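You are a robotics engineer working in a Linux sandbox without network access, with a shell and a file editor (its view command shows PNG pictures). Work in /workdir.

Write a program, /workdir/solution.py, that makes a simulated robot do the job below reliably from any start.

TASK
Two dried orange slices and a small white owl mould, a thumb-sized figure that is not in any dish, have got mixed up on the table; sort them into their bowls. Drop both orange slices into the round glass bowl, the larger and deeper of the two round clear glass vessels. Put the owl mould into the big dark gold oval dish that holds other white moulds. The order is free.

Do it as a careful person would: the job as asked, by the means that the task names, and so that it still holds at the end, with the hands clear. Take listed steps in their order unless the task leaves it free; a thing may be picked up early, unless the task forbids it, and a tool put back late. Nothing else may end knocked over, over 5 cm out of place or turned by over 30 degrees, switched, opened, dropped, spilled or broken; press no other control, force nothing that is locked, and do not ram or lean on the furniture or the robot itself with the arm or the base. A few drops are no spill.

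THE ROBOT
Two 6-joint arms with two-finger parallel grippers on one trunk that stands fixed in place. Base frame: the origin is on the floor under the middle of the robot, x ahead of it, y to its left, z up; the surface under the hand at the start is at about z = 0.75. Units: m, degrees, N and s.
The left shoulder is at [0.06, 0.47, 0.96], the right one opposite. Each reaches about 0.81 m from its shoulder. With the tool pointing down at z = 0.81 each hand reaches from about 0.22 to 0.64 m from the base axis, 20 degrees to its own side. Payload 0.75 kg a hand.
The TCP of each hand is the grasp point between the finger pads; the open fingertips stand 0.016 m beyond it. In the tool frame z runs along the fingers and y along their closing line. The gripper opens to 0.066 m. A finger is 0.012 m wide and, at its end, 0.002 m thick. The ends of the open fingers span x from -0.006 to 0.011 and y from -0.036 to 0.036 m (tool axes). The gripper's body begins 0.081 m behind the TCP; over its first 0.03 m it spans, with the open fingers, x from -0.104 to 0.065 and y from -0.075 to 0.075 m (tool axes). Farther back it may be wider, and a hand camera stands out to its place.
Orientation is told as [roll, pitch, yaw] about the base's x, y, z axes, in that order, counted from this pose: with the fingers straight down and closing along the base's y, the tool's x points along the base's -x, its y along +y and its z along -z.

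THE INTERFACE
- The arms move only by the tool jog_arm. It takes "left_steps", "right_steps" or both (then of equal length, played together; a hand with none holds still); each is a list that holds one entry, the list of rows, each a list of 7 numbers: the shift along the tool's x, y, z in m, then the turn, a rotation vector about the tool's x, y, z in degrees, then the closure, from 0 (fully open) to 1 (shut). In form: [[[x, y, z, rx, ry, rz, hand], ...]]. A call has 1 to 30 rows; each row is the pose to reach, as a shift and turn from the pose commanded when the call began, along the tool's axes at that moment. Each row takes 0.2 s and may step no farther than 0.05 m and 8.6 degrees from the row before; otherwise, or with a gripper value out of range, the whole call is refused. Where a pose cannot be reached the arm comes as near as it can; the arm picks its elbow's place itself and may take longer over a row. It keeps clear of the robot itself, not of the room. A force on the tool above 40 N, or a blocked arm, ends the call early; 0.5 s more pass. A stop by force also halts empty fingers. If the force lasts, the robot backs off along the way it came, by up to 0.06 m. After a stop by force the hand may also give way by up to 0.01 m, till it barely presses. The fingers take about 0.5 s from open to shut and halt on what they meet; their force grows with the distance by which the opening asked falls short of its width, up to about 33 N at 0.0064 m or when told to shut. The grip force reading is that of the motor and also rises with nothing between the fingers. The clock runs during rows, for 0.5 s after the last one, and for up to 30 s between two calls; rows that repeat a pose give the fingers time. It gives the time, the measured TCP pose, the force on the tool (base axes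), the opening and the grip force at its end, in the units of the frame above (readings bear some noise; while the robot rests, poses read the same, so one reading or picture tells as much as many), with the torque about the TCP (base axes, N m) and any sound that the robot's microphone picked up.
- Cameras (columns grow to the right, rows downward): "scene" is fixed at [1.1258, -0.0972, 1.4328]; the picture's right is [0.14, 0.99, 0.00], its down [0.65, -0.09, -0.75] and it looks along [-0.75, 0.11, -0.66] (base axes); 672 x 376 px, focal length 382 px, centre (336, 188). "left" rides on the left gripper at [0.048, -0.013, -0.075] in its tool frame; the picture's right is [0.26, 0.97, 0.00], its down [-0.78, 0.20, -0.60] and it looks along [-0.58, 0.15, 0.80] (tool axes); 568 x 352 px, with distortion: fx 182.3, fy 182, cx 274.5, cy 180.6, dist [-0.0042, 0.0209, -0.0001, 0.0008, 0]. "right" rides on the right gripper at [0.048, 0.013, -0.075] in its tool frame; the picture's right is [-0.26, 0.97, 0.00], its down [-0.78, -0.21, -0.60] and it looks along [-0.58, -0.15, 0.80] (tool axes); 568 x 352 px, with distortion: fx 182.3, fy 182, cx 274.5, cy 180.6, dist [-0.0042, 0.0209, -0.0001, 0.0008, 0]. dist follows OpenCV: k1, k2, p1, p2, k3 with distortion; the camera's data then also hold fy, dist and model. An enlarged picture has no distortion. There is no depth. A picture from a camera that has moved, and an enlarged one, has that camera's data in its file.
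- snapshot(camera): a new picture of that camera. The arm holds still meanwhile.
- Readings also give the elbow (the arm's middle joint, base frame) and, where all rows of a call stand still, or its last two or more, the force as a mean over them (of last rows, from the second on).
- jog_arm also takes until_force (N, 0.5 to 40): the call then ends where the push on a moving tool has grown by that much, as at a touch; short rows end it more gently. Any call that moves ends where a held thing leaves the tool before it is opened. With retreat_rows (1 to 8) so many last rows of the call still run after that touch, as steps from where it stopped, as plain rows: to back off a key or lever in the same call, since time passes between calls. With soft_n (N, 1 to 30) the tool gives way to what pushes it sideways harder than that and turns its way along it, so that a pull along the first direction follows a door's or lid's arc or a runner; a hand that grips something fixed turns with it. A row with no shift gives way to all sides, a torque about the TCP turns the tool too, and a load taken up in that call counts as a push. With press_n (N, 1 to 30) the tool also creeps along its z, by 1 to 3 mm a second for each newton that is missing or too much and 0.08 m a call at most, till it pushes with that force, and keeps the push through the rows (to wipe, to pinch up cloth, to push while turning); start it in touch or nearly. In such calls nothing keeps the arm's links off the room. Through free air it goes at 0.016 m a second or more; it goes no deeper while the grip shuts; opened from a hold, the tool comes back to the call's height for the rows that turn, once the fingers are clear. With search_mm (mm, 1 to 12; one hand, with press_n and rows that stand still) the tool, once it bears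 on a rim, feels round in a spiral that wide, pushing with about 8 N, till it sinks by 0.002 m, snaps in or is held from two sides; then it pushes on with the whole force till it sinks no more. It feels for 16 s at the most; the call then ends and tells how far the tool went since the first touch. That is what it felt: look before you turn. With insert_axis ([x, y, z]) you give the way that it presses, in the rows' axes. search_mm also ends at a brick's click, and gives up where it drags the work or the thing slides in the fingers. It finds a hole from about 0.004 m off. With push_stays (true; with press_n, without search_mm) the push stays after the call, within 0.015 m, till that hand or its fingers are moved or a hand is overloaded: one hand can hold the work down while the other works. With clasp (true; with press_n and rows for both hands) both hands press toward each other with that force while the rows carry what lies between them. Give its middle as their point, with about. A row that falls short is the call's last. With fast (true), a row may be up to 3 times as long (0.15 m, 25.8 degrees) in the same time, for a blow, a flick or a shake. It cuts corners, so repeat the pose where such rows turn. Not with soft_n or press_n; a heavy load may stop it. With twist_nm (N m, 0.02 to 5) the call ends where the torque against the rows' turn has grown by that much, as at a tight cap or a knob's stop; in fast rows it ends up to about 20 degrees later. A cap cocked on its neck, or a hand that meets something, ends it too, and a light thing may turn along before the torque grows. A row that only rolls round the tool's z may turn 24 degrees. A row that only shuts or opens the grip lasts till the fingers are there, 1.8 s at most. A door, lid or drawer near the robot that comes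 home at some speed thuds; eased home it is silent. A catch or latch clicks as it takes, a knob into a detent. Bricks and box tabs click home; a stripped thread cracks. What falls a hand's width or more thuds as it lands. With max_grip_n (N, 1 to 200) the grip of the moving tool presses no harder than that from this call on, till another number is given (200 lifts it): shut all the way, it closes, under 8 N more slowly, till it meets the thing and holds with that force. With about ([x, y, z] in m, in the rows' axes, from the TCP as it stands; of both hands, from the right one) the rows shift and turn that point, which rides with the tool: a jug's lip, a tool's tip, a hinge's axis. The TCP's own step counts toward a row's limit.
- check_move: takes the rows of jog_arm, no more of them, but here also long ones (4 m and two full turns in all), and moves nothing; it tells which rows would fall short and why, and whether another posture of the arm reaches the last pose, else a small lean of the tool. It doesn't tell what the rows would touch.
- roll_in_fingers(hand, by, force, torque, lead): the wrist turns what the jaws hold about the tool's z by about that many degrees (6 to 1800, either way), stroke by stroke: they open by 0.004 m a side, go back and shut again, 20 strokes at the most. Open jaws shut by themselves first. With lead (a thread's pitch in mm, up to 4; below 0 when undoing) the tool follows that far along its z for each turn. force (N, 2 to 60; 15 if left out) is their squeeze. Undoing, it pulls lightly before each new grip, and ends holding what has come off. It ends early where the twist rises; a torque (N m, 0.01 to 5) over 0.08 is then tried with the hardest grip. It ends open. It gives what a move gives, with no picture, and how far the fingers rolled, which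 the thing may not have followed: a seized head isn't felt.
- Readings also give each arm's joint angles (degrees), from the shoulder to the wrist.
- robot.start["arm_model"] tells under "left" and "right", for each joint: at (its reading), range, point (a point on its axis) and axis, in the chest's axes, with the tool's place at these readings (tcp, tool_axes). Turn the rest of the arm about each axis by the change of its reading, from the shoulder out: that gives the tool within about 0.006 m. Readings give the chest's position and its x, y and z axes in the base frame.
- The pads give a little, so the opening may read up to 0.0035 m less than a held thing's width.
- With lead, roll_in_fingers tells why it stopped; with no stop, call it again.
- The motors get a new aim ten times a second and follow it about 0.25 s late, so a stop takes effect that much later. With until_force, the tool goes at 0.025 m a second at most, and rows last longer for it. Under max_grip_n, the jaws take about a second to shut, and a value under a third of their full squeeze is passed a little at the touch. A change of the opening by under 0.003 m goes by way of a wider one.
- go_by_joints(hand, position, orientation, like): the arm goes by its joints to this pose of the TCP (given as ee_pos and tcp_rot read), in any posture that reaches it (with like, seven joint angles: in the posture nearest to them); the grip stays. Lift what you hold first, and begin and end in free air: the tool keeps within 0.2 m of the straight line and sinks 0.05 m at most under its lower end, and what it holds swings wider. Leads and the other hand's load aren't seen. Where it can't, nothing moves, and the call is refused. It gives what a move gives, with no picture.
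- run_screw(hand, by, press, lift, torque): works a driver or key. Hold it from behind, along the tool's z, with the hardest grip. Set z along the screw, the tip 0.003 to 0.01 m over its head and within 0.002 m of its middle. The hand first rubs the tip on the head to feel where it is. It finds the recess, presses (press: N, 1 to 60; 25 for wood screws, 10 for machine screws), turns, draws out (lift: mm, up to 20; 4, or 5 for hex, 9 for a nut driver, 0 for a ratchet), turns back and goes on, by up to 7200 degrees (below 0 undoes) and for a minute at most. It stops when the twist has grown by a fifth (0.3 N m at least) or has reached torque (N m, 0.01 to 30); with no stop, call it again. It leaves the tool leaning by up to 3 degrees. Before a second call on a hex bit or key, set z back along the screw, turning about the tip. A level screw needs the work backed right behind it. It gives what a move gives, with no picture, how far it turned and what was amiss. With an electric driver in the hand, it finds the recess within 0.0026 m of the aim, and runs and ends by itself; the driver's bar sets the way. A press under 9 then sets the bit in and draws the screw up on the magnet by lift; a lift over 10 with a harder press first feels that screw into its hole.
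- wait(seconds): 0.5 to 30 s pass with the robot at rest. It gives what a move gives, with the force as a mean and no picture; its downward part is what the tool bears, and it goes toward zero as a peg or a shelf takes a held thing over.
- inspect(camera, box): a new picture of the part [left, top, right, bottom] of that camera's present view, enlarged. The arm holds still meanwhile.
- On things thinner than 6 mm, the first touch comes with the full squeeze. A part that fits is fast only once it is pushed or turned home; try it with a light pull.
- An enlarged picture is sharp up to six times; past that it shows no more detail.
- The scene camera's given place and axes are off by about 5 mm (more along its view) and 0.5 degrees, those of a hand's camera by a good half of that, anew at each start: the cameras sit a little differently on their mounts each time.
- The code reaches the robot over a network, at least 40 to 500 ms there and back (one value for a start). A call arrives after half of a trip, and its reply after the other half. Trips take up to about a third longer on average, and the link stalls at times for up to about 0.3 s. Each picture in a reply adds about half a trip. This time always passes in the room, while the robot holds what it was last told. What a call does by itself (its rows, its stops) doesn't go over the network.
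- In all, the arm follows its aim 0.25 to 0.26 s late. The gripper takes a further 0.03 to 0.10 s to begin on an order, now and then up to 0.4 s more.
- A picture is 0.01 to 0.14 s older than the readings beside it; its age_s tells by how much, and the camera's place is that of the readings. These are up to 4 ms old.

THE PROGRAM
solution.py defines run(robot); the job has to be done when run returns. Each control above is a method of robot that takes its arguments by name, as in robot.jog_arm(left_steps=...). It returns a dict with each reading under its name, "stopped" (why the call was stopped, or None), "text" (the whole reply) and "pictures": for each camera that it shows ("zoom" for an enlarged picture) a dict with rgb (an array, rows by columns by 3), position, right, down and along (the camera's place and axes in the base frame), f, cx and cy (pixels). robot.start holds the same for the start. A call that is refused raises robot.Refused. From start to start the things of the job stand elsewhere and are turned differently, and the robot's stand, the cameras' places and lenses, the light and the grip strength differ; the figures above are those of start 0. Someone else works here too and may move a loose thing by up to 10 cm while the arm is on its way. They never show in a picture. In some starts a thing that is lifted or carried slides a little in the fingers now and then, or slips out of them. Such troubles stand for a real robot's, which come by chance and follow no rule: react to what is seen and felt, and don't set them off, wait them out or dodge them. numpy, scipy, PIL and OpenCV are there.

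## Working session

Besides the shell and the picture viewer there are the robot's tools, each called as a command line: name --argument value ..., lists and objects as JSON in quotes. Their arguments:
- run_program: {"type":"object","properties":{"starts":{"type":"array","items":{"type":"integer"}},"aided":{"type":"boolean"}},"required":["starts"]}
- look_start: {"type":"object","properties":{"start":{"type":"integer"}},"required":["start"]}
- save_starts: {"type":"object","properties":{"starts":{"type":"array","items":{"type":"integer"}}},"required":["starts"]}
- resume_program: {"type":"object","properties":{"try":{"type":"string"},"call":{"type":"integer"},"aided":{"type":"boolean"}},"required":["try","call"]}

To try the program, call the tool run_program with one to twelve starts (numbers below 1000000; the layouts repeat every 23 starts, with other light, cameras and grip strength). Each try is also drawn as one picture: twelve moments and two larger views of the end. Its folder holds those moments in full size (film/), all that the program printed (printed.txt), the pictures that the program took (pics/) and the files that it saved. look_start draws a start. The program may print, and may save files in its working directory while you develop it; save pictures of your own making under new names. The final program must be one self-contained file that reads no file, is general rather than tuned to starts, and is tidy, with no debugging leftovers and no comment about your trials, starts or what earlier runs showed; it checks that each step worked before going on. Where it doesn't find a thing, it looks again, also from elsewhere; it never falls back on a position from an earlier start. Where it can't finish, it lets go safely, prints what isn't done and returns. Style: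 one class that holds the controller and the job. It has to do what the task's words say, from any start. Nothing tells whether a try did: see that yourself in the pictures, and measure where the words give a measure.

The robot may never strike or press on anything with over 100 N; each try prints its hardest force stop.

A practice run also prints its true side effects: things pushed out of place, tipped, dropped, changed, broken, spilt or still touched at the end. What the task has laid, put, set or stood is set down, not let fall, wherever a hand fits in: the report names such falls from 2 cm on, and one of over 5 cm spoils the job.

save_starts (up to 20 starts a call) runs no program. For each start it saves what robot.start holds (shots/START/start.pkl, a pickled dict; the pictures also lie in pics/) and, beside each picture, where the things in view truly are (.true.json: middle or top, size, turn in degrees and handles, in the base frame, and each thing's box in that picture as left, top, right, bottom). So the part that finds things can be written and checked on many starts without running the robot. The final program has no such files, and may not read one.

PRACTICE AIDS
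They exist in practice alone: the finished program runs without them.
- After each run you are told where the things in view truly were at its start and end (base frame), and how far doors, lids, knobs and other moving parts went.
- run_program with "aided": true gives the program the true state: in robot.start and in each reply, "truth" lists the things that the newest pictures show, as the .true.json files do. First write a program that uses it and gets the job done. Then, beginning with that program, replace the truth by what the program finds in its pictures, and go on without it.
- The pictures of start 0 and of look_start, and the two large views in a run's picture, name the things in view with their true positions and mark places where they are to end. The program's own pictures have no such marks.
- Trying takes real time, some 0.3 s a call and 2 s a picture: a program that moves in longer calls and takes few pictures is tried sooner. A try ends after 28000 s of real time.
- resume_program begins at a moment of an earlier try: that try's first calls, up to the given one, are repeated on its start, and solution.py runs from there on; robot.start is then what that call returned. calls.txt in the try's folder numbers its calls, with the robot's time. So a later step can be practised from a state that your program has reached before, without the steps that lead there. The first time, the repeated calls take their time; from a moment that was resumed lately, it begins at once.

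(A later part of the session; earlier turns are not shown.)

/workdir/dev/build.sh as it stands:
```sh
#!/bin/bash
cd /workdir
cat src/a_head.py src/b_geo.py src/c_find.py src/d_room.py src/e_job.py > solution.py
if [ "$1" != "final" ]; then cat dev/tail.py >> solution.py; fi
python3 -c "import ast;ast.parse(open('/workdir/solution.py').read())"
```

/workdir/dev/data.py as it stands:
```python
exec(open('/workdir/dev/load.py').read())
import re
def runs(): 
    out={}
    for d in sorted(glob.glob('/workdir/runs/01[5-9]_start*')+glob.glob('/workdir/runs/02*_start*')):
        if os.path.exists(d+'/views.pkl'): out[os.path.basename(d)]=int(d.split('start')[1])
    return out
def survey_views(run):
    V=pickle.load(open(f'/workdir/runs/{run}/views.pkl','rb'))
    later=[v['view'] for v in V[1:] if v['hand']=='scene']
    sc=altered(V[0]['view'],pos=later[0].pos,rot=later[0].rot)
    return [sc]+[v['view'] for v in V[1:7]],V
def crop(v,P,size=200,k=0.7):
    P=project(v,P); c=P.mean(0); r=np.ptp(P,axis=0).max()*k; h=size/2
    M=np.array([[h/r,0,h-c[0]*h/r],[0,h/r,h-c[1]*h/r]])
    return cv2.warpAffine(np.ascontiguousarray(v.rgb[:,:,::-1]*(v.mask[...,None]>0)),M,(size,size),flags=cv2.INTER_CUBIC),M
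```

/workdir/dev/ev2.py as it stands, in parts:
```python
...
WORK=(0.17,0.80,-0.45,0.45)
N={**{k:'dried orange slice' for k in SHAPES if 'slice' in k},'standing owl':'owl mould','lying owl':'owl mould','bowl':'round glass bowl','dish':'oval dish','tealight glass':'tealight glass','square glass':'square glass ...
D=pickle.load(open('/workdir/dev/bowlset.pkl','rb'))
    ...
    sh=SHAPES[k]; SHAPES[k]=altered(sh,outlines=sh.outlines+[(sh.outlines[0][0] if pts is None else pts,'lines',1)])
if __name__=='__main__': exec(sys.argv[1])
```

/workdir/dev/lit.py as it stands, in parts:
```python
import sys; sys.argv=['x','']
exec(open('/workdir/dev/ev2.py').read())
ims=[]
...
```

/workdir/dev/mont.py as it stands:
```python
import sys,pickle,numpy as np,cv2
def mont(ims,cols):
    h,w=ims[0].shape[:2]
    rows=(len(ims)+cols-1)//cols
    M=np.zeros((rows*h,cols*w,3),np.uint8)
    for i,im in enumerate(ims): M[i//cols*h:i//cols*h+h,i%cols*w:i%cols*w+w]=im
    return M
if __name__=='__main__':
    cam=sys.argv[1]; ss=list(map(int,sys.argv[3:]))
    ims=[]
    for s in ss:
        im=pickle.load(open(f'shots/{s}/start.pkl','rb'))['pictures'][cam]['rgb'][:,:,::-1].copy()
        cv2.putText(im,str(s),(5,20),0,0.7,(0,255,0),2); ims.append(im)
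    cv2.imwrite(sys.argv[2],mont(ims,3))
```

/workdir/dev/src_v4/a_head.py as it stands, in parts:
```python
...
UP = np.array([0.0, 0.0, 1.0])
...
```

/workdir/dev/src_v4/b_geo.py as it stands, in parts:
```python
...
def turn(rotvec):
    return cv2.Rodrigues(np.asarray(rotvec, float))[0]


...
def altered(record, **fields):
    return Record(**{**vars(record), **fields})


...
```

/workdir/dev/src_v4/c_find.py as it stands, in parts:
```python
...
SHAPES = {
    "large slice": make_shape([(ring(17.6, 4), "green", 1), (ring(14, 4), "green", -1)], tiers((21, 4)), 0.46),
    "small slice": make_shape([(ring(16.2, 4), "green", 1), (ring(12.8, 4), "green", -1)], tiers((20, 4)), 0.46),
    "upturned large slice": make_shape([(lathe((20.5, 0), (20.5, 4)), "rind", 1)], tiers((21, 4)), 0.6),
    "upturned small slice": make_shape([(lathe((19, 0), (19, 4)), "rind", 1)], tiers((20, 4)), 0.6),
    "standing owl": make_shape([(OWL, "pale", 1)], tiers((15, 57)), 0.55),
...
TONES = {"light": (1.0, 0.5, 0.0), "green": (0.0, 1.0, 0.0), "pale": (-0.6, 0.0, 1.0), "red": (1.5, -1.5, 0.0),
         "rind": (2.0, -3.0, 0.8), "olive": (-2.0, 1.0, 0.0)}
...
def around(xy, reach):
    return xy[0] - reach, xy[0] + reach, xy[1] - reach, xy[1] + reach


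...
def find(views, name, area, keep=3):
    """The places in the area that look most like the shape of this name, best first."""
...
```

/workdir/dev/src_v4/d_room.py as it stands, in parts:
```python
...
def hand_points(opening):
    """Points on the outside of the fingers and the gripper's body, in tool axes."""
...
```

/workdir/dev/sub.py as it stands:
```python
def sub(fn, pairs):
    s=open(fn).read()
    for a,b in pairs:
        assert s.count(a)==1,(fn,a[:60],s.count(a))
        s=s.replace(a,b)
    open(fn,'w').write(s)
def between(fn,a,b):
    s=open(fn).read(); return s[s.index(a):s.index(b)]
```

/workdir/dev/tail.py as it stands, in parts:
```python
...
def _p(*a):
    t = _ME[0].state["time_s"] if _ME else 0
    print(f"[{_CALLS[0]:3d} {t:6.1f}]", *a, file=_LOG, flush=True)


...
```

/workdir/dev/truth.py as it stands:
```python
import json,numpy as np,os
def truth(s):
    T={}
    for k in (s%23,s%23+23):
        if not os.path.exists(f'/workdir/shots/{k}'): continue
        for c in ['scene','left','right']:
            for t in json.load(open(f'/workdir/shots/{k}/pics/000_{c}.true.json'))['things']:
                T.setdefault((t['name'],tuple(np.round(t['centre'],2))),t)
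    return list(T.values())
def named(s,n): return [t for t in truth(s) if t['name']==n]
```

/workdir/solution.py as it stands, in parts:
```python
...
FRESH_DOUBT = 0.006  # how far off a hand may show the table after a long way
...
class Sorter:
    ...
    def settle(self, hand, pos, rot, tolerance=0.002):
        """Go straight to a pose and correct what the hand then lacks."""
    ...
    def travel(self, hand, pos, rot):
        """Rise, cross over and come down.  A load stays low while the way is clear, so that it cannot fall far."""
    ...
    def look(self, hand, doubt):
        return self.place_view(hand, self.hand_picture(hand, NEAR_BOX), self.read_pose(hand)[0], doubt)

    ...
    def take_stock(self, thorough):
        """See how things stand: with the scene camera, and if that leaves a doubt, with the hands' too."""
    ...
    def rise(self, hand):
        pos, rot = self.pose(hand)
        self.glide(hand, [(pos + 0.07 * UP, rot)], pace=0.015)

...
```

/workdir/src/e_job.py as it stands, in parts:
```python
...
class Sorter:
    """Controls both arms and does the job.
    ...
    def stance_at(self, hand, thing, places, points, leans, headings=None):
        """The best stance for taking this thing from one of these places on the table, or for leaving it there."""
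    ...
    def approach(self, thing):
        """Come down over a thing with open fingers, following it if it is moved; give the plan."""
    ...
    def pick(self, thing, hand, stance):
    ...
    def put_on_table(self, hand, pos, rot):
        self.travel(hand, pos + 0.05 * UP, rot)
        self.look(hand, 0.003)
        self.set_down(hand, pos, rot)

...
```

View /workdir/dev/a.png

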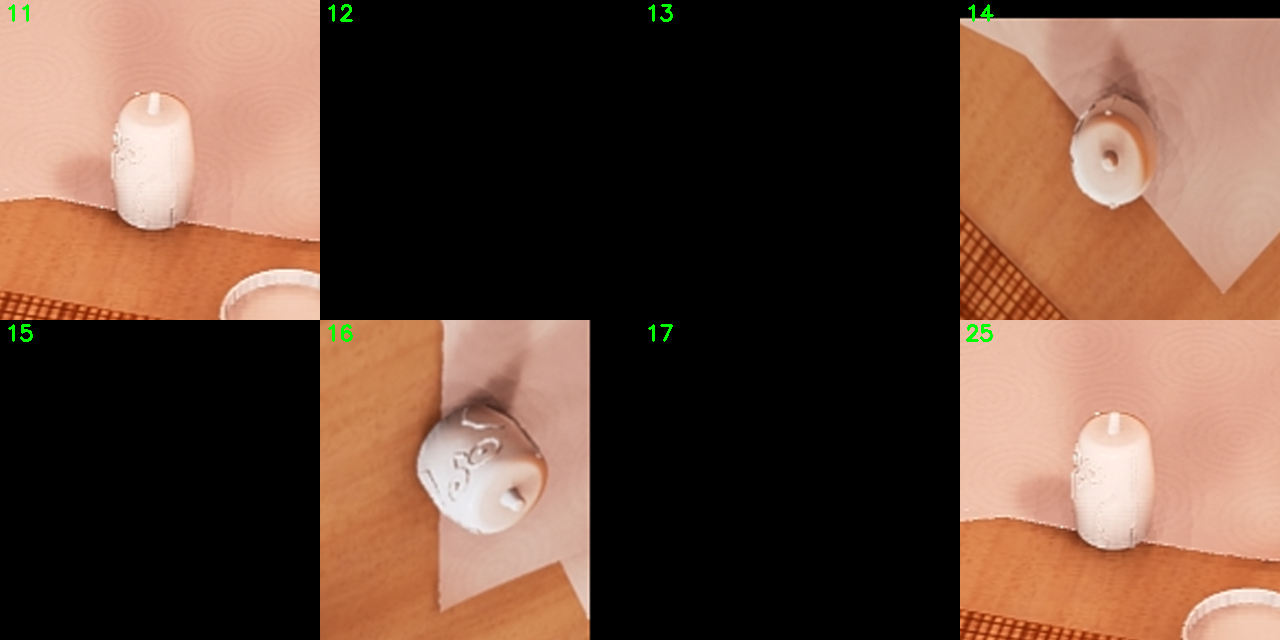

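```bash
cd /workdir && cat dev/load.py | head -30; cat > dev/owl3.py <<'EOF'
exec(open('/workdir/dev/ev2.py').read().replace("if __name__=='__main__': exec(sys.argv[1])",""))
def VS(run,idx): 
    V=pickle.load(open(f'/workdir/runs/{run}/views.pkl','rb')); return [V[i]['view'] for i in idx]
def stock_views(run,n):
    V=pickle.load(open(f'/workdir/runs/{run}/views.pkl','rb'))
    ks=[k for k in range(len(V)-6) if V[k]['hand']=='scene' and [v['hand'] for v in V[k+1:k+7]]==['left']*3+['right']*3 and V[k+1]['call']==V[k+6]['call']]
    return [v['view'] for v in V[ks[n]:ks[n]+7]]
CASES=[('towel',stock_views('020_start1',1),(0.333,0.176)),('lie3',stock_views('020_start3',1),(0.489,0.228)),('lie9',stock_views('020_start9',1),(0.492,0.241))]
def special():
    for nm,V,xy in CASES:
        for mode,W in (('scene',V[:1]),('all',V)):
            out=[]
            for k in ('standing owl','lying owl'):
                F=find(W,k,around(xy,0.012),1)[0]
                out.append(f'{k[:5]} {F.score:.2f} d{np.linalg.norm(F.xy-xy)*1000:.0f}')
            print('  ',nm,mode,*out,end=' |')
        print()
base={k:SHAPES[k] for k in ('standing owl','lying owl')}
def variant(gain,lines):
    TONES['white']=tuple(gain*np.array(TONES['pale']))
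    for k,sh in base.items():
        P=sh.outlines[0][0]; SHAPES[k]=altered(sh,outlines=[(P,'white',1)]+[(P,'lines',1)]*lines)
    print('== gain',gain,'lines',lines); special()
exec(sys.argv[1])
EOF
(python3 dev/owl3.py "
for g,l in ((1,0),(3,0),(6,0)):
    variant(g,l); run('standing owl','scene',False)" > /tmp/o1 2>&1 &
python3 dev/owl3.py "
for g,l in ((1,1),(3,1),(6,1)):
    variant(g,l); run('standing owl','scene',False)" > /tmp/o2 2>&1; wait); cat /tmp/o1 /tmp/o2
```

```text
import sys,pickle,time,os,glob; sys.path.insert(0,'/workdir/dev')
for f in sorted(glob.glob('/workdir/src/[a-d]_*.py')): exec(compile(open(f).read(),f,'exec'))
from truth import *
from mont import mont
np.set_printoptions(precision=3,suppress=True,linewidth=200)
def prep(s,force=False):
    fn=f'/workdir/dev/cache_{s}.pkl'
    if os.path.exists(fn) and not force: return pickle.load(open(fn,'rb'))
    L=pickle.load(open(f'/workdir/runs/007_start{s}/log.pkl','rb'))
    scene=join_tiles([make_view(e['pic']) for e in L if e['tag']=='tile'])
    chart=make_chart(scene); S=[]
    for e in L:
        if e['tag']!='view': continue
        h=e['cam'];st=e['state']; v=make_view(e['pic'])
        p=np.array(st[h+'_ee_pos']);R=Rotation.from_euler('xyz',st[h+'_tcp_rot'],degrees=True).as_matrix()@DOWN
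        for f in finger_corners(0.066): hide(v,p+f@R.T,0.04)
        r=register(v,p,chart,0.015)
        if r is None: print(s,'fail'); continue
        S.append((h,v,p,r))
    sc2=adjust_scene(scene,S); chart=make_chart(sc2)
    V=[]
    for h,v,p,r in S:
        r2=register(v,p,chart,0.015); V.append(r2)
        print(s,h,len(r.rays),len(r2.rays),(r.change[:3]*1000).round(1),np.degrees(r.change[3:]).round(1),'->',(r2.change[:3]*1000).round(1),np.degrees(r2.change[3:]).round(1))
    print(s,'scene',(sc2.pos-scene.pos)*1000,np.degrees(turn_vector(sc2.rot@scene.rot.T)))
    pickle.dump([sc2]+V,open(fn,'wb'))
    return [sc2]+V
def grid_around(xy,reach,step): return make_grid(around(xy,reach),step)
== gain 1 lines 0
   towel scene stand 0.81 d4 lying 0.99 d11 |   towel all stand 0.74 d4 lying 0.64 d9 |
   lie3 scene stand 0.57 d12 lying 1.14 d8 |   lie3 all stand 0.57 d7 lying 1.49 d0 |
   lie9 scene stand 0.54 d5 lying 1.14 d1 |   lie9 all stand 0.52 d11 lying 1.51 d1 |
standing owl  scene  9s true 1.01(22) 1.12(8) 1.13(6) 1.16(0) med 1.28 | err 6(4) 5(17) 5(14) | false 1.24(5:0.67,0.21) 1.23(3:0.73,0.21) 1.20(6:0.73,0.21)
== gain 3 lines 0
   towel scene stand 1.26 d4 lying 1.37 d11 |   towel all stand 0.99 d5 lying 0.79 d9 |
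   lie3 scene stand 0.74 d11 lying 1.23 d8 |   lie3 all stand 0.74 d8 lying 1.51 d1 |
   lie9 scene stand 0.54 d5 lying 1.24 d1 |   lie9 all stand 0.53 d11 lying 1.59 d1 |
standing owl  scene  8s true 1.21(22) 1.22(0) 1.24(8) 1.29(6) med 1.37 | err 6(4) 5(17) 5(18) | false 1.38(5:0.67,0.21) 1.36(6:0.73,0.21) 1.36(19:0.68,0.16)
== gain 6 lines 0
   towel scene stand 1.37 d5 lying 1.40 d11 |   towel all stand 1.06 d5 lying 0.81 d9 |
   lie3 scene stand 0.74 d15 lying 1.28 d7 |   lie3 all stand 0.88 d10 lying 1.52 d1 |
   lie9 scene stand 0.50 d8 lying 1.28 d2 |   lie9 all stand 0.50 d11 lying 1.61 d2 |
standing owl  scene  8s true 1.23(0) 1.26(8) 1.29(22) 1.32(6) med 1.39 | err 6(4) 6(17) 6(18) | false 1.39(5:0.67,0.21) 1.39(1:0.61,0.35) 1.39(19:0.68,0.16)
== gain 1 lines 1
   towel scene stand 0.87 d4 lying 1.00 d11 |   towel all stand 0.89 d4 lying 0.60 d10 |
   lie3 scene stand 0.52 d13 lying 1.01 d3 |   lie3 all stand 0.51 d8 lying 1.34 d0 |
   lie9 scene stand 0.59 d5 lying 1.10 d1 |   lie9 all stand 0.49 d11 lying 1.41 d1 |
standing owl  scene  17s true 0.99(22) 1.02(8) 1.03(6) 1.08(13) med 1.20 | err 6(14) 5(17) 5(20) | false 1.16(3:0.73,0.21) 1.10(21:0.73,0.16) 1.08(5:0.67,0.21)
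== gain 3 lines 1
   towel scene stand 1.09 d4 lying 1.19 d11 |   towel all stand 0.98 d4 lying 0.67 d9 |
   lie3 scene stand 0.57 d13 lying 1.01 d3 |   lie3 all stand 0.59 d7 lying 1.35 d1 |
   lie9 scene stand 0.58 d5 lying 1.13 d1 |   lie9 all stand 0.50 d12 lying 1.44 d1 |
standing owl  scene  16s true 1.05(8) 1.07(22) 1.10(6) 1.11(0) med 1.24 | err 6(14) 6(20) 5(17) | false 1.20(21:0.73,0.16) 1.19(3:0.73,0.21) 1.16(6:0.73,0.21)
== gain 6 lines 1
   towel scene stand 1.14 d4 lying 1.20 d11 |   towel all stand 1.00 d4 lying 0.67 d9 |
   lie3 scene stand 0.59 d11 lying 1.00 d3 |   lie3 all stand 0.63 d7 lying 1.35 d1 |
   lie9 scene stand 0.54 d6 lying 1.14 d1 |   lie9 all stand 0.49 d12 lying 1.44 d1 |
standing owl  scene  16s true 1.05(8) 1.10(22) 1.12(6) 1.12(0) med 1.24 | err 6(20) 5(14) 5(17) | false 1.24(21:0.73,0.16) 1.20(20:0.68,0.16) 1.19(3:0.73,0.21)
```

```bash
cd /workdir && cat > dev/tail_towel.py <<'EOF'


# dev only: first put the owl on the paper towel, to exercise finding it there
_sort = Sorter.sort; _DONE = []


def _towel_sort(self, thing):
    if thing.kind == "owl" and not _DONE:
        plan = self.approach(thing)
        self.pick(thing, plan.hand, plan.grasp)
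        _DONE.append(1)
        d = self.known["dish"]
        a = (d.yaw - np.radians(80) + np.pi / 2) % np.pi - np.pi / 2
        spot = d.xy + (turn([0, 0, a]) @ [-0.29, 0.15, 0])[:2]
        st = self.stance_at(plan.hand, thing, spot[None], hand_points(0.05), [plan.grasp.lean])
        _p("  TO TOWEL", spot * 1000)
        self.put_on_table(plan.hand, st.pos + 0.002 * UP, st.rot)
        raise RuntimeError("put on towel")
    return _sort(self, thing)


Sorter.sort = _towel_sort
EOF
cat >> dev/owl3.py <<'EOF'
EOF
python3 - <<'EOF'
import re
s=open('/workdir/dev/owl3.py').read()
s=s.replace("def variant(gain,lines):\n    TONES['white']=tuple(gain*np.array(TONES['pale']))","def variant(gain,lines,tone=(-0.6,0,1)):\n    TONES['white']=tuple(gain*np.array(tone))").replace("print('== gain',gain,'lines',lines)","print('== gain',gain,'lines',lines,tone)")
s=s.replace("exec(sys.argv[1])\n","""def singles():
    V=CASES[0][1]
    print('   towel views',[f"{find([V[k]],'standing owl',around((0.333,0.176),0.012),1)[0].score:.2f}" for k in (0,3,5)])
exec(sys.argv[1])
""") if s.rstrip().endswith("exec(sys.argv[1])") else s
open('/workdir/dev/owl3.py','w').write(s)
EOF
tail -5 dev/owl3.py; python3 dev/owl3.py "
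for t in ((-0.6,0,1),(-0.8,0,1),(-1,0,1),(-1.2,0,1),(-1,0.5,0.5),(0,-1,1),(0,0,1)):
  for l in (0,1):
    import io,contextlib
    with contextlib.redirect_stdout(io.StringIO()): variant(4,l,t)
    print(t,l,end=''); singles()"
```

```text
    print('== gain',gain,'lines',lines,tone); special()
def singles():
    V=CASES[0][1]
    print('   towel views',[f"{find([V[k]],'standing owl',around((0.333,0.176),0.012),1)[0].score:.2f}" for k in (0,3,5)])
exec(sys.argv[1])
(-0.6, 0, 1) 0   towel views ['1.32', '0.62', '0.83']
(-0.6, 0, 1) 1   towel views ['1.12', '0.73', '0.80']
(-0.8, 0, 1) 0   towel views ['1.31', '0.61', '0.85']
(-0.8, 0, 1) 1   towel views ['1.12', '0.72', '0.79']
(-1, 0, 1) 0   towel views ['1.31', '0.63', '0.86']
(-1, 0, 1) 1   towel views ['1.11', '0.70', '0.78']
(-1.2, 0, 1) 0   towel views ['1.31', '0.64', '0.89']
(-1.2, 0, 1) 1   towel views ['1.10', '0.66', '0.78']
(-1, 0.5, 0.5) 0   towel views ['1.27', '0.61', '0.82']
(-1, 0.5, 0.5) 1   towel views ['1.10', '0.71', '0.78']
(0, -1, 1) 0   towel views ['0.87', '0.61', '0.65']
(0, -1, 1) 1   towel views ['0.88', '0.62', '0.70']
(0, 0, 1) 0   towel views ['1.32', '0.70', '0.85']
(0, 0, 1) 1   towel views ['1.12', '0.76', '0.81']
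```

```bash
cd /workdir && python3 - <<'EOF'
exec(open('/workdir/dev/sub.py').read())
sub('/workdir/dev/tail_towel.py',[('''        raise RuntimeError("put on towel")
''','''        thing.xy = spot
        self.travel(plan.hand, st.pos - 0.14 * st.rot[:, 2], st.rot); self.look(plan.hand, FRESH_DOUBT)
        for above, doubt in ((0.06, 0.002), (0.048, 0.001)):
            self.settle(plan.hand, st.pos + above * UP, st.rot); self.look(plan.hand, doubt)
        self.rise(plan.hand)
        self.take_stock(True)
        raise KeyboardInterrupt
''')])
s=open('/workdir/dev/tail_towel.py').read().replace('raise KeyboardInterrupt','raise ValueError("stop")')
open('/workdir/dev/tail_towel.py','w').write(s)
EOF
dev/build.sh && cat dev/tail_towel.py >> solution.py
```

```text
(no output)
```

run_program --starts '[1,9,14,5]'

```text
start 1: the program ran to its end; ended at 165 s after 106 calls; force stops 0; side effects: paper towel was pushed out of place; picture: runs/021_start1/film.png
truly, at the start (base frame, m): owl mould middle [0.32, 0.044, 0.779], turned -65.0 degrees; oval dish middle [0.589, 0.283, 0.77], turned -55.0 degrees; dried orange slice middle [0.461, -0.041, 0.753], turned -137.0 degrees; round glass bowl middle [0.611, -0.209, 0.787], turned 141.0 degrees; dried orange slice middle [0.385, -0.028, 0.753], turned 78.0 degrees; fragrance bottle cap middle [0.469, 0.191, 0.806], turned -53.0 degrees; paper cup middle [0.497, 0.128, 0.796], turned 153.0 degrees; fragrance bottle middle [0.469, 0.191, 0.78], turned -53.0 degrees; paper towel middle [0.231, 0.223, 0.751], its own corners [[0.233, 0.068, 0.754], [0.387, 0.219, 0.753], [0.229, 0.378, 0.757], [0.075, 0.228, 0.754]], 100% lying open; paper towel middle [0.23, 0.238, 0.75], its own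 corners [[0.289, 0.094, 0.75], [0.371, 0.303, 0.75], [0.171, 0.382, 0.752], [0.089, 0.173, 0.748]], 100% lying open; square glass middle [0.537, 0.042, 0.78], turned -48.0 degrees; place mat middle [0.55, -0.017, 0.751], turned -45.0 degrees; pipette middle [0.588, -0.031, 0.758], turned 78.0 degrees; long candle wick middle [0.6, 0.082, 0.757], turned -40.0 degrees; wooden wick holder middle [0.575, -0.012, 0.752], turned 83.0 degrees; leaf mould middle [0.631, 0.228, 0.755], turned -5.0 degrees
truly, at the end (base frame, m): owl mould middle [0.279, 0.181, 0.779], turned -96.0 degrees; oval dish middle [0.589, 0.283, 0.77], turned -55.0 degrees; dried orange slice middle [0.461, -0.041, 0.753], turned -137.0 degrees; round glass bowl middle [0.611, -0.209, 0.787], turned 141.0 degrees; dried orange slice middle [0.385, -0.028, 0.753], turned 78.0 degrees; paper towel middle [0.282, 0.187, 0.753], its own corners [[0.345, 0.093, 0.757], [0.391, 0.298, 0.75], [0.176, 0.298, 0.75], [0.177, 0.073, 0.748]], 99% lying open; paper towel middle [0.289, 0.173, 0.757], its own corners [[0.344, 0.036, 0.796], [0.435, 0.226, 0.766], [0.231, 0.316, 0.756], [0.144, 0.119, 0.754]], 100% lying open; place mat middle [0.001, 0.494, 0.751], turned -45.0 degrees; fragrance bottle cap middle [0.469, 0.191, 0.806], turned -53.0 degrees; fragrance bottle middle [0.469, 0.191, 0.78], turned -53.0 degrees; chocolate bar mould middle [0.346, 0.499, 0.753], turned -25.0 degrees
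Traceback (most recent call last):
  File "solution.py", line 1309, in run
    sorter.run()
    ~~~~~~~~~~^^
  File "solution.py", line 1203, in run
    self.sort(self.loose[setbacks // 3 % len(self.loose)])
    ~~~~~~~~~^^^^^^^^^^^^^^^^^^^^^^^^^^^^^^^^^^^^^^^^^^^^^
  File "solution.py", line 1337, in _towel_sort
    raise ValueError("stop")
ValueError: stop

start 9: the program ran to its end; ended at 95 s after 48 calls; force stops 0; side effects: owl mould is still touched; picture: runs/021_start9/film.png
truly, at the start (base frame, m): owl mould middle [0.405, 0.134, 0.779], turned 97.0 degrees; oval dish middle [0.667, 0.134, 0.77], turned -100.0 degrees; dried orange slice middle [0.403, 0.07, 0.753], turned 11.0 degrees; round glass bowl middle [0.523, -0.234, 0.787], turned -163.0 degrees; dried orange slice middle [0.342, -0.21, 0.753], turned 58.0 degrees; pipette middle [0.444, -0.088, 0.758], turned 33.0 degrees; paper cup middle [0.492, 0.089, 0.796], turned 108.0 degrees; place mat middle [0.427, -0.051, 0.751], turned -90.0 degrees; wooden wick holder middle [0.448, -0.065, 0.752], turned 38.0 degrees; fragrance bottle cap middle [0.517, 0.154, 0.806], turned -98.0 degrees; square glass middle [0.46, 0.0, 0.78], turned -93.0 degrees; taper candle middle [0.663, -0.103, 0.962], turned -90.0 degrees; fragrance bottle middle [0.517, 0.154, 0.78], turned -98.0 degrees; tealight glass middle [0.503, -0.34, 0.764], turned -90.0 degrees; paper towel middle [0.371, 0.344, 0.751], its own corners [[0.262, 0.233, 0.754], [0.478, 0.231, 0.753], [0.48, 0.455, 0.757], [0.264, 0.458, 0.754]], 100% lying open; paper towel middle [0.381, 0.355, 0.75], its own corners [[0.321, 0.212, 0.75], [0.527, 0.302, 0.75], [0.441, 0.499, 0.752], [0.235, 0.409, 0.748]], 100%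 lying open
truly, at the end (base frame, m): owl mould middle [0.371, 0.276, 0.813], turned 132.0 degrees; oval dish middle [0.667, 0.134, 0.77], turned -100.0 degrees; dried orange slice middle [0.403, 0.07, 0.753], turned 11.0 degrees; round glass bowl middle [0.523, -0.234, 0.787], turned -163.0 degrees; dried orange slice middle [0.342, -0.21, 0.753], turned 58.0 degrees; paper towel middle [0.371, 0.344, 0.751], its own corners [[0.262, 0.233, 0.754], [0.478, 0.231, 0.753], [0.48, 0.455, 0.757], [0.264, 0.458, 0.754]], 100% lying open; paper towel middle [0.381, 0.355, 0.75], its own corners [[0.321, 0.212, 0.75], [0.527, 0.302, 0.75], [0.441, 0.499, 0.752], [0.235, 0.409, 0.748]], 100% lying open; fragrance bottle cap middle [0.517, 0.154, 0.806], turned -98.0 degrees; fragrance bottle middle [0.517, 0.154, 0.78], turned -98.0 degrees; paper cup middle [0.492, 0.089, 0.796], turned 108.0 degrees; square glass middle [0.459, 0.0, 0.78], turned -93.0 degrees; long candle wick middle [0.532, -0.016, 0.757], turned -85.0 degrees; place mat middle [0.427, -0.051, 0.751], turned -90.0 degrees; chocolate bar mould middle [0.648, 0.458, 0.753], turned -70.0 degrees; small block mould middle [0.684, 0.124, 0.765], turned -14.0 degrees; wooden wick holder middle [0.448, -0.065, 0.752], turned 38.0 degrees
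  self.touch_down(hand, pos, rot, slide)
    ~~~~~~~~~~~~~~~^^^^^^^^^^^^^^^^^^^^^^^
  File "solution.py", line 1254, in new
    r = old(self, *a, **k)
  File "solution.py", line 758, in touch_down
    reached, force = self.pose(hand)[0][2] - pos[2], self.state[hand + "_mean force"][2]
                                                     ~~~~~~~~~~^^^^^^^^^^^^^^^^^^^^^^
KeyError: 'left_mean force'

start 14: the program ran to its end; ended at 245 s after 133 calls; force stops 0; side effects: paper towel was pushed out of place; picture: runs/021_start14/film.png
truly, at the start (base frame, m): owl mould middle [0.313, 0.076, 0.779], turned -145.0 degrees; oval dish middle [0.617, 0.134, 0.77], turned -100.0 degrees; dried orange slice middle [0.263, -0.055, 0.753], turned 106.0 degrees; round glass bowl middle [0.423, -0.208, 0.787], turned 102.0 degrees; dried orange slice middle [0.279, -0.149, 0.753], turned 152.0 degrees; paper cup middle [0.442, 0.089, 0.796], turned 108.0 degrees; fragrance bottle cap middle [0.467, 0.154, 0.806], turned -98.0 degrees; square glass middle [0.41, 0.0, 0.78], turned -93.0 degrees; fragrance bottle middle [0.467, 0.154, 0.78], turned -98.0 degrees; pipette middle [0.394, -0.088, 0.758], turned 33.0 degrees; place mat middle [0.377, -0.051, 0.751], turned -90.0 degrees; long candle wick middle [0.482, -0.016, 0.757], turned -85.0 degrees; wooden wick holder middle [0.398, -0.065, 0.752], turned 38.0 degrees; taper candle middle [0.613, -0.103, 0.962], turned -90.0 degrees; paper towel middle [0.321, 0.344, 0.751], its own corners [[0.212, 0.233, 0.754], [0.428, 0.231, 0.753], [0.43, 0.456, 0.757], [0.214, 0.458, 0.754]], 100% lying open; paper towel middle [0.331, 0.355, 0.75], its own corners [[0.271, 0.212, 0.75], [0.477, 0.302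, 0.75], [0.391, 0.499, 0.752], [0.185, 0.409, 0.748]], 100% lying open
truly, at the end (base frame, m): owl mould middle [0.331, 0.295, 0.779], turned -85.0 degrees; oval dish middle [0.617, 0.134, 0.77], turned -100.0 degrees; dried orange slice middle [0.263, -0.055, 0.753], turned 107.0 degrees; round glass bowl middle [0.423, -0.208, 0.787], turned 102.0 degrees; dried orange slice middle [0.279, -0.149, 0.753], turned 153.0 degrees; paper towel middle [0.277, 0.303, 0.751], its own corners [[0.232, 0.156, 0.754], [0.422, 0.249, 0.759], [0.324, 0.451, 0.756], [0.144, 0.357, 0.71]], 100% lying open; paper towel middle [0.281, 0.318, 0.749], its own corners [[0.282, 0.175, 0.75], [0.435, 0.333, 0.75], [0.271, 0.473, 0.75], [0.151, 0.301, 0.697]], 99% lying open; pipette middle [0.394, -0.088, 0.758], turned 33.0 degrees; fragrance bottle cap middle [0.467, 0.154, 0.806], turned -98.0 degrees; paper cup middle [0.442, 0.089, 0.796], turned 108.0 degrees; place mat middle [0.377, -0.051, 0.751], turned -90.0 degrees; wooden wick holder middle [0.398, -0.065, 0.752], turned 38.0 degrees; fragrance bottle middle [0.467, 0.154, 0.78], turned -98.0 degrees; tealight glass middle [0.453, -0.34, 0.764], turned -90.0 degrees
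Looking again: the owl is not seen where it was
Traceback (most recent call last):
  File "solution.py", line 1309, in run
    sorter.run()
    ~~~~~~~~~~^^
  File "solution.py", line 1203, in run
    self.sort(self.loose[setbacks // 3 % len(self.loose)])
    ~~~~~~~~~^^^^^^^^^^^^^^^^^^^^^^^^^^^^^^^^^^^^^^^^^^^^^
  File "solution.py", line 1337, in _towel_sort
    raise ValueError("stop")
ValueError: stop

start 5: the program ran to its end; ended at 189 s after 108 calls; force stops 0; side effects: none; picture: runs/021_start5/film.png
truly, at the start (base frame, m): owl mould middle [0.261, 0.166, 0.779], turned 139.0 degrees; oval dish middle [0.617, 0.184, 0.77], turned -100.0 degrees; dried orange slice middle [0.324, 0.087, 0.753], turned -24.0 degrees; round glass bowl middle [0.297, -0.165, 0.787], turned 3.0 degrees; dried orange slice middle [0.282, -0.072, 0.753], turned 24.0 degrees; pipette middle [0.394, -0.038, 0.758], turned 33.0 degrees; paper cup middle [0.442, 0.139, 0.796], turned 108.0 degrees; fragrance bottle cap middle [0.467, 0.204, 0.806], turned -98.0 degrees; place mat middle [0.377, -0.001, 0.751], turned -90.0 degrees; wooden wick holder middle [0.398, -0.015, 0.752], turned 38.0 degrees; taper candle middle [0.613, -0.053, 0.962], turned -90.0 degrees; square glass middle [0.409, 0.05, 0.78], turned -93.0 degrees; fragrance bottle middle [0.467, 0.204, 0.78], turned -98.0 degrees; tealight glass middle [0.453, -0.29, 0.764], turned -90.0 degrees; paper towel middle [0.321, 0.394, 0.751], its own corners [[0.212, 0.283, 0.754], [0.428, 0.281, 0.753], [0.43, 0.506, 0.757], [0.214, 0.508, 0.754]], 100% lying open; long candle wick middle [0.482, 0.034, 0.757], turned -85.0 degrees
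truly, at the end (base frame, m): owl mould middle [0.328, 0.336, 0.779], turned 155.0 degrees; oval dish middle [0.617, 0.184, 0.77], turned -100.0 degrees; dried orange slice middle [0.324, 0.087, 0.753], turned -24.0 degrees; round glass bowl middle [0.297, -0.165, 0.787], turned 3.0 degrees; dried orange slice middle [0.282, -0.072, 0.753], turned 24.0 degrees; paper towel middle [0.325, 0.366, 0.751], its own corners [[0.197, 0.278, 0.754], [0.408, 0.234, 0.753], [0.453, 0.453, 0.756], [0.243, 0.498, 0.754]], 100% lying open; paper towel middle [0.337, 0.375, 0.75], its own corners [[0.25, 0.245, 0.75], [0.47, 0.294, 0.75], [0.424, 0.504, 0.75], [0.204, 0.455, 0.75]], 100% lying open; paper cup middle [0.442, 0.139, 0.796], turned 108.0 degrees; fragrance bottle cap middle [0.467, 0.204, 0.806], turned -98.0 degrees; pipette middle [0.394, -0.038, 0.758], turned 33.0 degrees; tealight glass middle [0.453, -0.29, 0.764], turned -90.0 degrees; fragrance bottle middle [0.467, 0.204, 0.78], turned -98.0 degrees; square glass middle [0.41, 0.05, 0.78], turned -92.0 degrees
Traceback (most recent call last):
  File "solution.py", line 1309, in run
    sorter.run()
    ~~~~~~~~~~^^
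  File "solution.py", line 1203, in run
    self.sort(self.loose[setbacks // 3 % len(self.loose)])
    ~~~~~~~~~^^^^^^^^^^^^^^^^^^^^^^^^^^^^^^^^^^^^^^^^^^^^^
  File "solution.py", line 1337, in _towel_sort
    raise ValueError("stop")
ValueError: stop
```

```bash
cd /workdir && tail -32 runs/021_start9/dev_log.txt | head -14 | cut -c1-170; tail -4 runs/021_start9/calls.txt | cut -c1-400; grep "TOWEL\|settle\|sink\|touch\|grip\|travel\|STOCK" runs/021_start1/dev_log.txt | cut -c1-150 | sed -n 8,50p
```

```text
[ 43   87.2]   CARRY [405. 138. 799.] [390. 209. 815.] [375. 280. 831.] [375. 280. 831.]
[ 44   90.6]   hold w29.0 f13.1
[ 44   90.6]  travel left [374.9 279.5 831. ] miss[2.2 1.6 5.4] rot[-0.5 -0.4  0.3] F[10.  -6.8 -9.2] w29.0 cpu0.1
[ 45   90.6]   view 11 left n 133 err [ 3.9  8.5 -0.1] [-1.9  2.1  4.7] cpu0.3
[ 47   93.9]   settle [374.9 279.5 819. ] miss[-2.7 -0.5 -1.3] rot[ 0.   0.6 -0.4] F[-7.5  5.1  4.8] w29.0
[ 47   93.9]   hold w29.0 f13.8
[ 48   94.7]     sink miss[-3.7 -1.1  3. ] rot[-0.1  1.2 -0.4] F[-6.3  2.7  5.5] w29.0
[ 48   94.7]   !! touch_down KeyError('left_mean force') [0.029, 0.066]
[ 48   94.7] Traceback (most recent call last):
  File "solution.py", line 1309, in run
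    sorter.run()
    ~~~~~~~~~~^^
  File "solution.py", line 1203, in run
    self.sort(self.loose[setbacks // 3 % len(self.loose)])
45 90.7 s inspect
46 92.4 s jog_arm
47 93.9 s jog_arm
48 94.7 s jog_arm
[ 28   36.4]  travel right [ 140. -250. 1060.] miss[-0.6 -1.4  3.4] rot[ 0.9 -0.4  0.4] F[4.7 9.7 5.1] w66.0 cpu0.0
[ 38   37.4] STOCK {'owl': 1, 'slice': 2} standing_owl(320,48 y0 s1.54) large_slice(460,-38 y0 s1.97) small_slice(383,-24 y0 s1.47) | candle(754,116 y
[ 39   74.1]  travel left [312.8  58.3 917.4] miss[ 1.9 -2.3  1.7] rot[-0.2  0.  -0.1] F[-7.9 11.5 -0.1] w52.0 cpu0.1
[ 41   76.6]  travel left [320.   46.3 838.2] miss[ 0.6 -1.9  1.6] rot[-0.8 -0.3  0.1] F[ 2.4 -3.1  5.5] w52.0 cpu0.0
[ 43   78.3]   settle [319.5  46.3 826.2] miss[-1.2 -0.3 -0.1] rot[ 0.1 -0.2 -0.3] F[ 2.7 -3.   5.7] w52.0
[ 45   80.3]   settle [319.5  45.8 800.2] miss[-0.8 -1.  -0.4] rot[-0.  -0.1 -0.2] F[ 1.9 -3.3  5.5] w52.0
[ 48   84.2]   settle [319.5  45.8 778.2] miss[ 0.5  1.1 -1.7] rot[0.2 0.1 0. ] F[ 1.2 -2.8 -6.1] w52.0
[ 49   86.6]   grip 0.015 w29.0 f14.2
[ 50   88.5]   TO TOWEL [279.3 186.3]
[ 51   91.9]  travel left [279.3 184.3 830.2] miss[ 1.7 -2.9  3.9] rot[-0.6 -0.6 -0.1] F[  8.7 -12.3  -5.1] w29.0 cpu0.1
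[ 53   93.7]   settle [279.3 184.3 818.2] miss[1.  1.  1.4] rot[ 0.  -0.4  0.2] F[ 2.5 -1.7  6.2] w29.0
[ 54   94.8]     sink miss[-0.3 -1.   0.7] rot[-0.1  0.  -0.1] F[ 1.9 -1.4  6.1] w29.0
[ 55   96.0]     sink miss[ 1.  -0.2  0.4] rot[-0.2  0.  -0.4] F[ 1.5 -3.2  6.1] w29.0
[ 56   97.2]     sink miss[0.4 0.3 1.2] rot[-0.2  0.  -0.3] F[ 2.5 -2.2  6.2] w29.0
[ 57   98.3]     sink miss[ 0.3 -0.   0.4] rot[-0.2  0.  -0.2] F[ 2.  -1.8  5.9] w29.0
[ 58   99.5]     sink miss[0.1 0.3 0.1] rot[-0.1  0.1 -0.3] F[0.3 0.2 5.7] w29.0
[ 59  100.7]     sink miss[ 0.1 -0.  -0. ] rot[-0.1  0.  -0.4] F[ 0.8 -1.4  5.7] w29.0
[ 60  101.8]     sink miss[0.  0.4 0.8] rot[-0.1  0.1 -0.4] F[ 0.5 -1.6  6.1] w29.0
[ 61  103.0]     sink miss[0.1 0.1 0.4] rot[-0.1  0.  -0.4] F[ 1.  -2.   5.9] w29.0
[ 62  104.2]     sink miss[-0.2  0.4  1.1] rot[-0.2  0.  -0.3] F[ 2.2 -3.   6.2] w29.0
[ 63  105.4]     sink miss[ 0.8 -1.1  1. ] rot[-0.3 -0.1 -0.2] F[-6.8  8.9  4.5] w29.0
[ 64  106.5]     sink miss[ 1.  -1.   1.6] rot[-0.4 -0.2 -0.2] F[ 1.3 -0.7  4.8] w29.0
[ 65  107.7]     sink miss[0.3 0.2 0.2] rot[ 0.   0.1 -0.3] F[-1.3  2.2  4.9] w29.0
[ 66  108.9]     sink miss[ 0.   0.7 -0.2] rot[ 0.1  0.2 -0.2] F[-2.   2.3  6.1] w29.0
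[ 67  110.1]     sink miss[0.  0.7 0.7] rot[ 0.1  0.2 -0.2] F[-2.4  3.6  6.3] w29.0
[ 68  111.2]     sink miss[0.4 0.3 1.4] rot[ 0.   0.1 -0.3] F[-3.1  4.3  8.7] w29.0
[ 69  112.4]     sink miss[ 0.5 -0.6  2.2] rot[-0.1  0.  -0.2] F[-1.3  2.1  8.7] w29.0
[ 70  113.6]     sink miss[ 0.5 -0.8  3. ] rot[-0.2 -0.1 -0.2] F[-0.2  0.7 10.1] w29.0
[ 70  113.6]   touch [279.3 184.3 780.2] miss[ 0.5 -0.8 -2. ] rot[-0.2 -0.1 -0.2] F[-0.2  0.7 10.1] w29.0
[ 71  116.0]   grip 0.043000000000000003 w43.1 f0.1
[ 73  120.5]  travel left [279.2 198.9 917.4] miss[-2.3 -0.2  1.6] rot[-0.2  0.   0.3] F[-1.  -0.4 -9.8] w43.1 cpu0.0
[ 75  123.6]   settle [279.3 184.3 838.2] miss[ 1.5 -1.1  1.9] rot[-0.5  0.1  0.4] F[ 0.9 -0.4  6.3] w43.1
[ 77  125.2]   settle [279.3 184.3 826.2] miss[-1.4 -0.4  0.1] rot[ 0.  -0.1 -0. ] F[ 2.8 -2.   6.7] w43.1
[ 80  130.8]  travel left [ 140.  250. 1060.] miss[0.5 2.6 2.2] rot[-0.5 -0.4  0.3] F[ 1.7 -1.2 -8.5] w43.1 cpu0.0
[ 91  138.7]  travel left [ 506.6  217.9 1050. ] miss[0.5 0.8 0.8] rot[0.2 0.  0.3] F[-18.3  10.2  -9. ] w43.1 cpu0.0
[ 93  142.3]  travel left [ 368.1   33.2 1050. ] miss[-1.2 -2.1 -2.1] rot[-0.1  0.3 -0.3] F[-12.9  21.5 -10.8] w43.1 cpu0.0
[ 95  145.0]  travel left [ 373.7  195.9 1050. ] miss[ 2.3 -0.2 -3.6] rot[-0.2 -0.1 -0.1] F[ 13.2 -12.7   3.7] w43.1 cpu0.0
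[ 97  148.9]  travel left [ 140.  250. 1060.] miss[-0.3  2.9  6.1] rot[-0.6 -0.3 -0.1] F[  5.1 -11.2   4.8] w43.1 cpu0.1
[ 99  153.9]  travel right [ 506.6 -217.9 1050. ] miss[ 1.2 -1.3 -1.3] rot[-0.2  0.2 -0.4] F[-15.2  -8.8  -7.2] w66.0 cpu0.0
[101  157.4]  travel right [ 368.1  -33.2 1050. ] miss[-1.3 -0.1  2.5] rot[ 0.1 -0.2  0. ] F[-10.8 -18.4  -8.8] w66.0 cpu0.0
[103  160.2]  travel right [ 373.7 -195.9 1050. ] miss[-0.7  3.   0.9] rot[ 0.1 -0.3  0.3] F[11.4 11.5  4.1] w66.0 cpu0.0
[105  164.1]  travel right [ 140. -250. 1060.] miss[-2.2 -2.2  1.2] rot[ 1.  -0.   0.1] F[ 3.5 10.   4.7] w66.0 cpu0.1
[106  165.0] STOCK {'owl': 1, 'slice': 2} lying_owl(778,374 y133 s1.00) large_slice(460,-38 y0 s1.65) small_slice(383,-24 y0 s1.45) | candle(754,116 y
```

View /workdir/runs/021_start1/film.png

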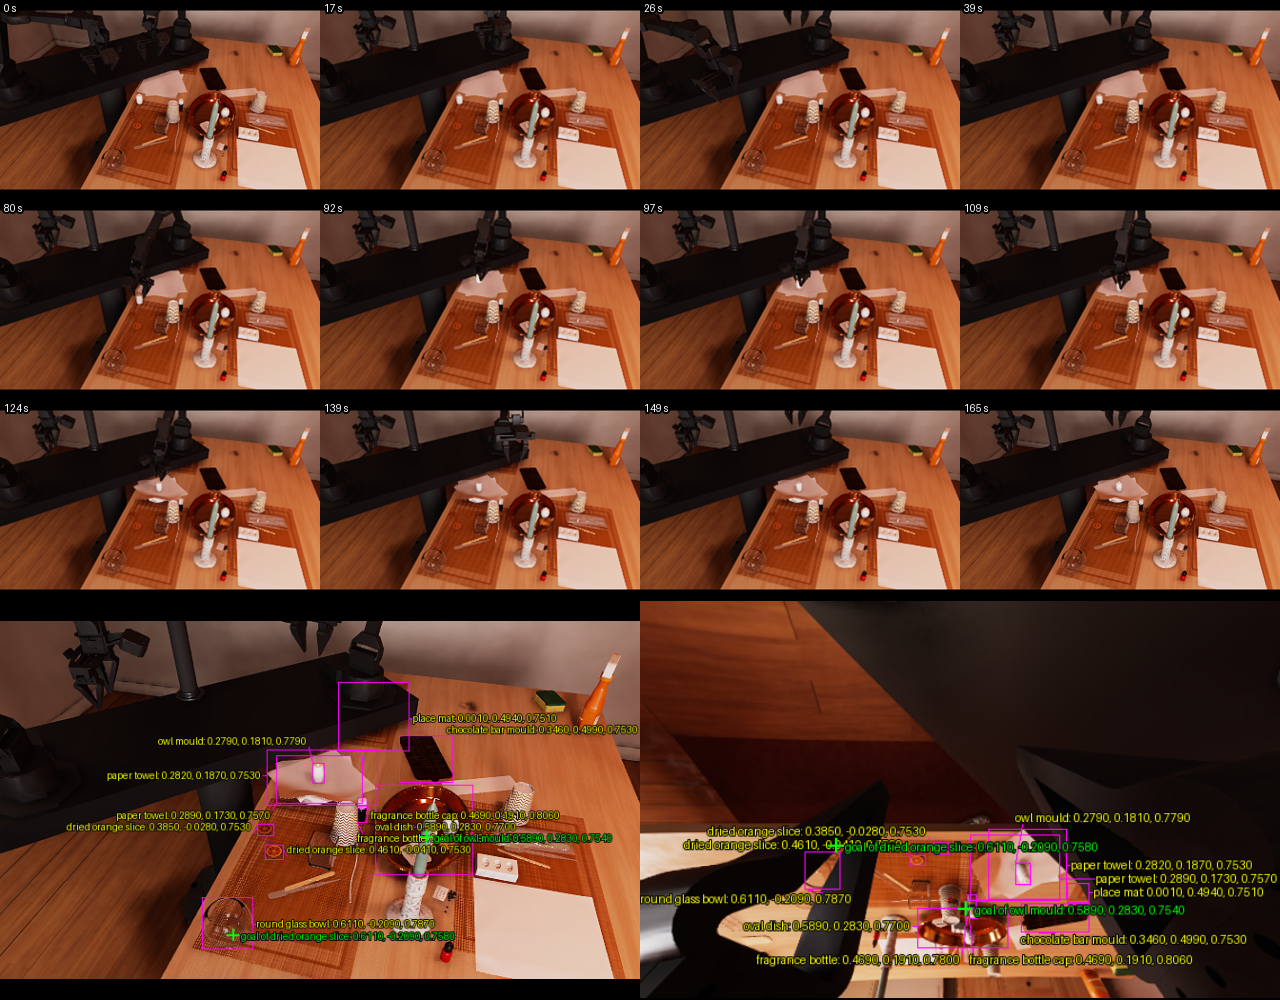

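```bash
cd /workdir && cat > solution.py <<'EOF'
def run(robot):
    print(robot.start["text"][:1500])
    print({k: v for k, v in robot.start.items() if k not in ("text", "pictures", "arm_model")})
EOF
```

```text
(no output)
```

resume_program --try "021_start9" --call 48

```text
start 9: the program ran to its end; ended at 95 s after 0 calls; force stops 0; side effects: owl mould is still touched; picture: runs/022_start9/film.png
truly, at the start (base frame, m): owl mould middle [0.405, 0.134, 0.779], turned 97.0 degrees; oval dish middle [0.667, 0.134, 0.77], turned -100.0 degrees; dried orange slice middle [0.403, 0.07, 0.753], turned 11.0 degrees; round glass bowl middle [0.523, -0.234, 0.787], turned -163.0 degrees; dried orange slice middle [0.342, -0.21, 0.753], turned 58.0 degrees; pipette middle [0.444, -0.088, 0.758], turned 33.0 degrees; paper cup middle [0.492, 0.089, 0.796], turned 108.0 degrees; place mat middle [0.427, -0.051, 0.751], turned -90.0 degrees; wooden wick holder middle [0.448, -0.065, 0.752], turned 38.0 degrees; fragrance bottle cap middle [0.517, 0.154, 0.806], turned -98.0 degrees; square glass middle [0.46, 0.0, 0.78], turned -93.0 degrees; taper candle middle [0.663, -0.103, 0.962], turned -90.0 degrees; fragrance bottle middle [0.517, 0.154, 0.78], turned -98.0 degrees; tealight glass middle [0.503, -0.34, 0.764], turned -90.0 degrees; paper towel middle [0.371, 0.344, 0.751], its own corners [[0.262, 0.233, 0.754], [0.478, 0.231, 0.753], [0.48, 0.455, 0.757], [0.264, 0.458, 0.754]], 100% lying open; paper towel middle [0.381, 0.355, 0.75], its own corners [[0.321, 0.212, 0.75], [0.527, 0.302, 0.75], [0.441, 0.499, 0.752], [0.235, 0.409, 0.748]], 100% lying open
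truly, at the end (base frame, m): owl mould middle [0.371, 0.276, 0.813], turned 132.0 degrees; oval dish middle [0.667, 0.134, 0.77], turned -100.0 degrees; dried orange slice middle [0.403, 0.07, 0.753], turned 11.0 degrees; round glass bowl middle [0.523, -0.234, 0.787], turned -163.0 degrees; dried orange slice middle [0.342, -0.21, 0.753], turned 58.0 degrees; paper towel middle [0.371, 0.344, 0.751], its own corners [[0.262, 0.233, 0.754], [0.478, 0.231, 0.753], [0.48, 0.455, 0.757], [0.264, 0.458, 0.754]], 100% lying open; paper towel middle [0.381, 0.355, 0.75], its own corners [[0.321, 0.212, 0.75], [0.527, 0.302, 0.75], [0.441, 0.499, 0.752], [0.235, 0.409, 0.748]], 100% lying open; fragrance bottle cap middle [0.517, 0.154, 0.806], turned -98.0 degrees; fragrance bottle middle [0.517, 0.154, 0.78], turned -98.0 degrees; paper cup middle [0.492, 0.089, 0.796], turned 108.0 degrees; square glass middle [0.459, 0.0, 0.78], turned -93.0 degrees; long candle wick middle [0.532, -0.016, 0.757], turned -85.0 degrees; place mat middle [0.427, -0.051, 0.751], turned -90.0 degrees; chocolate bar mould middle [0.648, 0.458, 0.753], turned -70.0 degrees; small block mould middle [0.684, 0.124, 0.765], turned -14.0 degrees; wooden wick holder middle [0.448, -0.065, 0.752], turned 38.0 degrees
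time_s: 94.7
left_ee_pos: [0.3672, 0.27, 0.8115]
left_tcp_rot: [2.3, -29.7, -37.3]
left_ft_force: [-6.0, 3.7, 5.9]
left_torque: [0.36, 0.27, 0.1]
left_gripper_width: 0.029
left_gripper_force: 13.8
left_joint angles: [33.2, 10.9, 0.0, 138.6, -21.9, 0.9, 18.3]
left_elbow: [0.1553, 0.4078, 1.2444]
left hand out of reach, approached as far as the arm can: row 1 (row 1: the arm can't take that pose from this posture; short by 0.007 m and 0.0 degrees)
right_ee_pos: [0.1399, -0.2507, 1.0579]
right_tcp_rot: [-0.2, 0.3, 60.1]
right_ft_force: [-0.5, -1.2, 0.2]
right_torque: [0.0, 0.01, -0.02]
right_gripper_width: 0.066
right_gripper_force: 0.1
right_joint angles: [70.1, -23.6, 0.0, 113.8, -0.1, 90.1, 10.0]
right_elbow: [0.0386, -0.5323, 1.2574]
left joints allow a turn about the tool's z of: [340.0, -190.0]
chest position: [-0.0001, -0.0001, 0.96]
chest axes: [[1.0, 0.0, 0.0], [0.0, 1.0, 0.0], [0.0, 0.0, 1.0]]
{'stopped': None, 'time_s': 94.7, 'left_ee_pos': [0.3672, 0.27, 0.8115], 'left_tcp_rot': [2.3, -29.7, -37.3], 'left_ft_force': [-6.0, 3.7, 5.9], 'left_torque': [0.36, 0.27, 0.1], 'left_gripper_width': 0.029, 'left_gripper_force': 13.8, 'left_joint angles': [33.2, 10.9, 0.0, 138.6, -21.9, 0.9, 18.3], 'left_elbow': [0.1553, 0.4078, 1.2444], 'left hand out of reach, approached as far as the arm can': "row 1 (row 1: the arm can't take that pose from this posture; short by 0.007 m and 0.0 degrees)", 'right_ee_pos': [0.1399, -0.2507, 1.0579], 'right_tcp_rot': [-0.2, 0.3, 60.1], 'right_ft_force': [-0.5, -1.2, 0.2], 'right_torque': [0.0, 0.01, -0.02], 'right_gripper_width': 0.066, 'right_gripper_force': 0.1, 'right_joint angles': [70.1, -23.6, 0.0, 113.8, -0.1, 90.1, 10.0], 'right_elbow': [0.0386, -0.5323, 1.2574], "left joints allow a turn about the tool's z of": [340.0, -190.0], 'chest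 position': [-0.0001, -0.0001, 0.96], 'chest axes': [[1.0, 0.0, 0.0], [0.0, 1.0, 0.0], [0.0, 0.0, 1.0]]}
```

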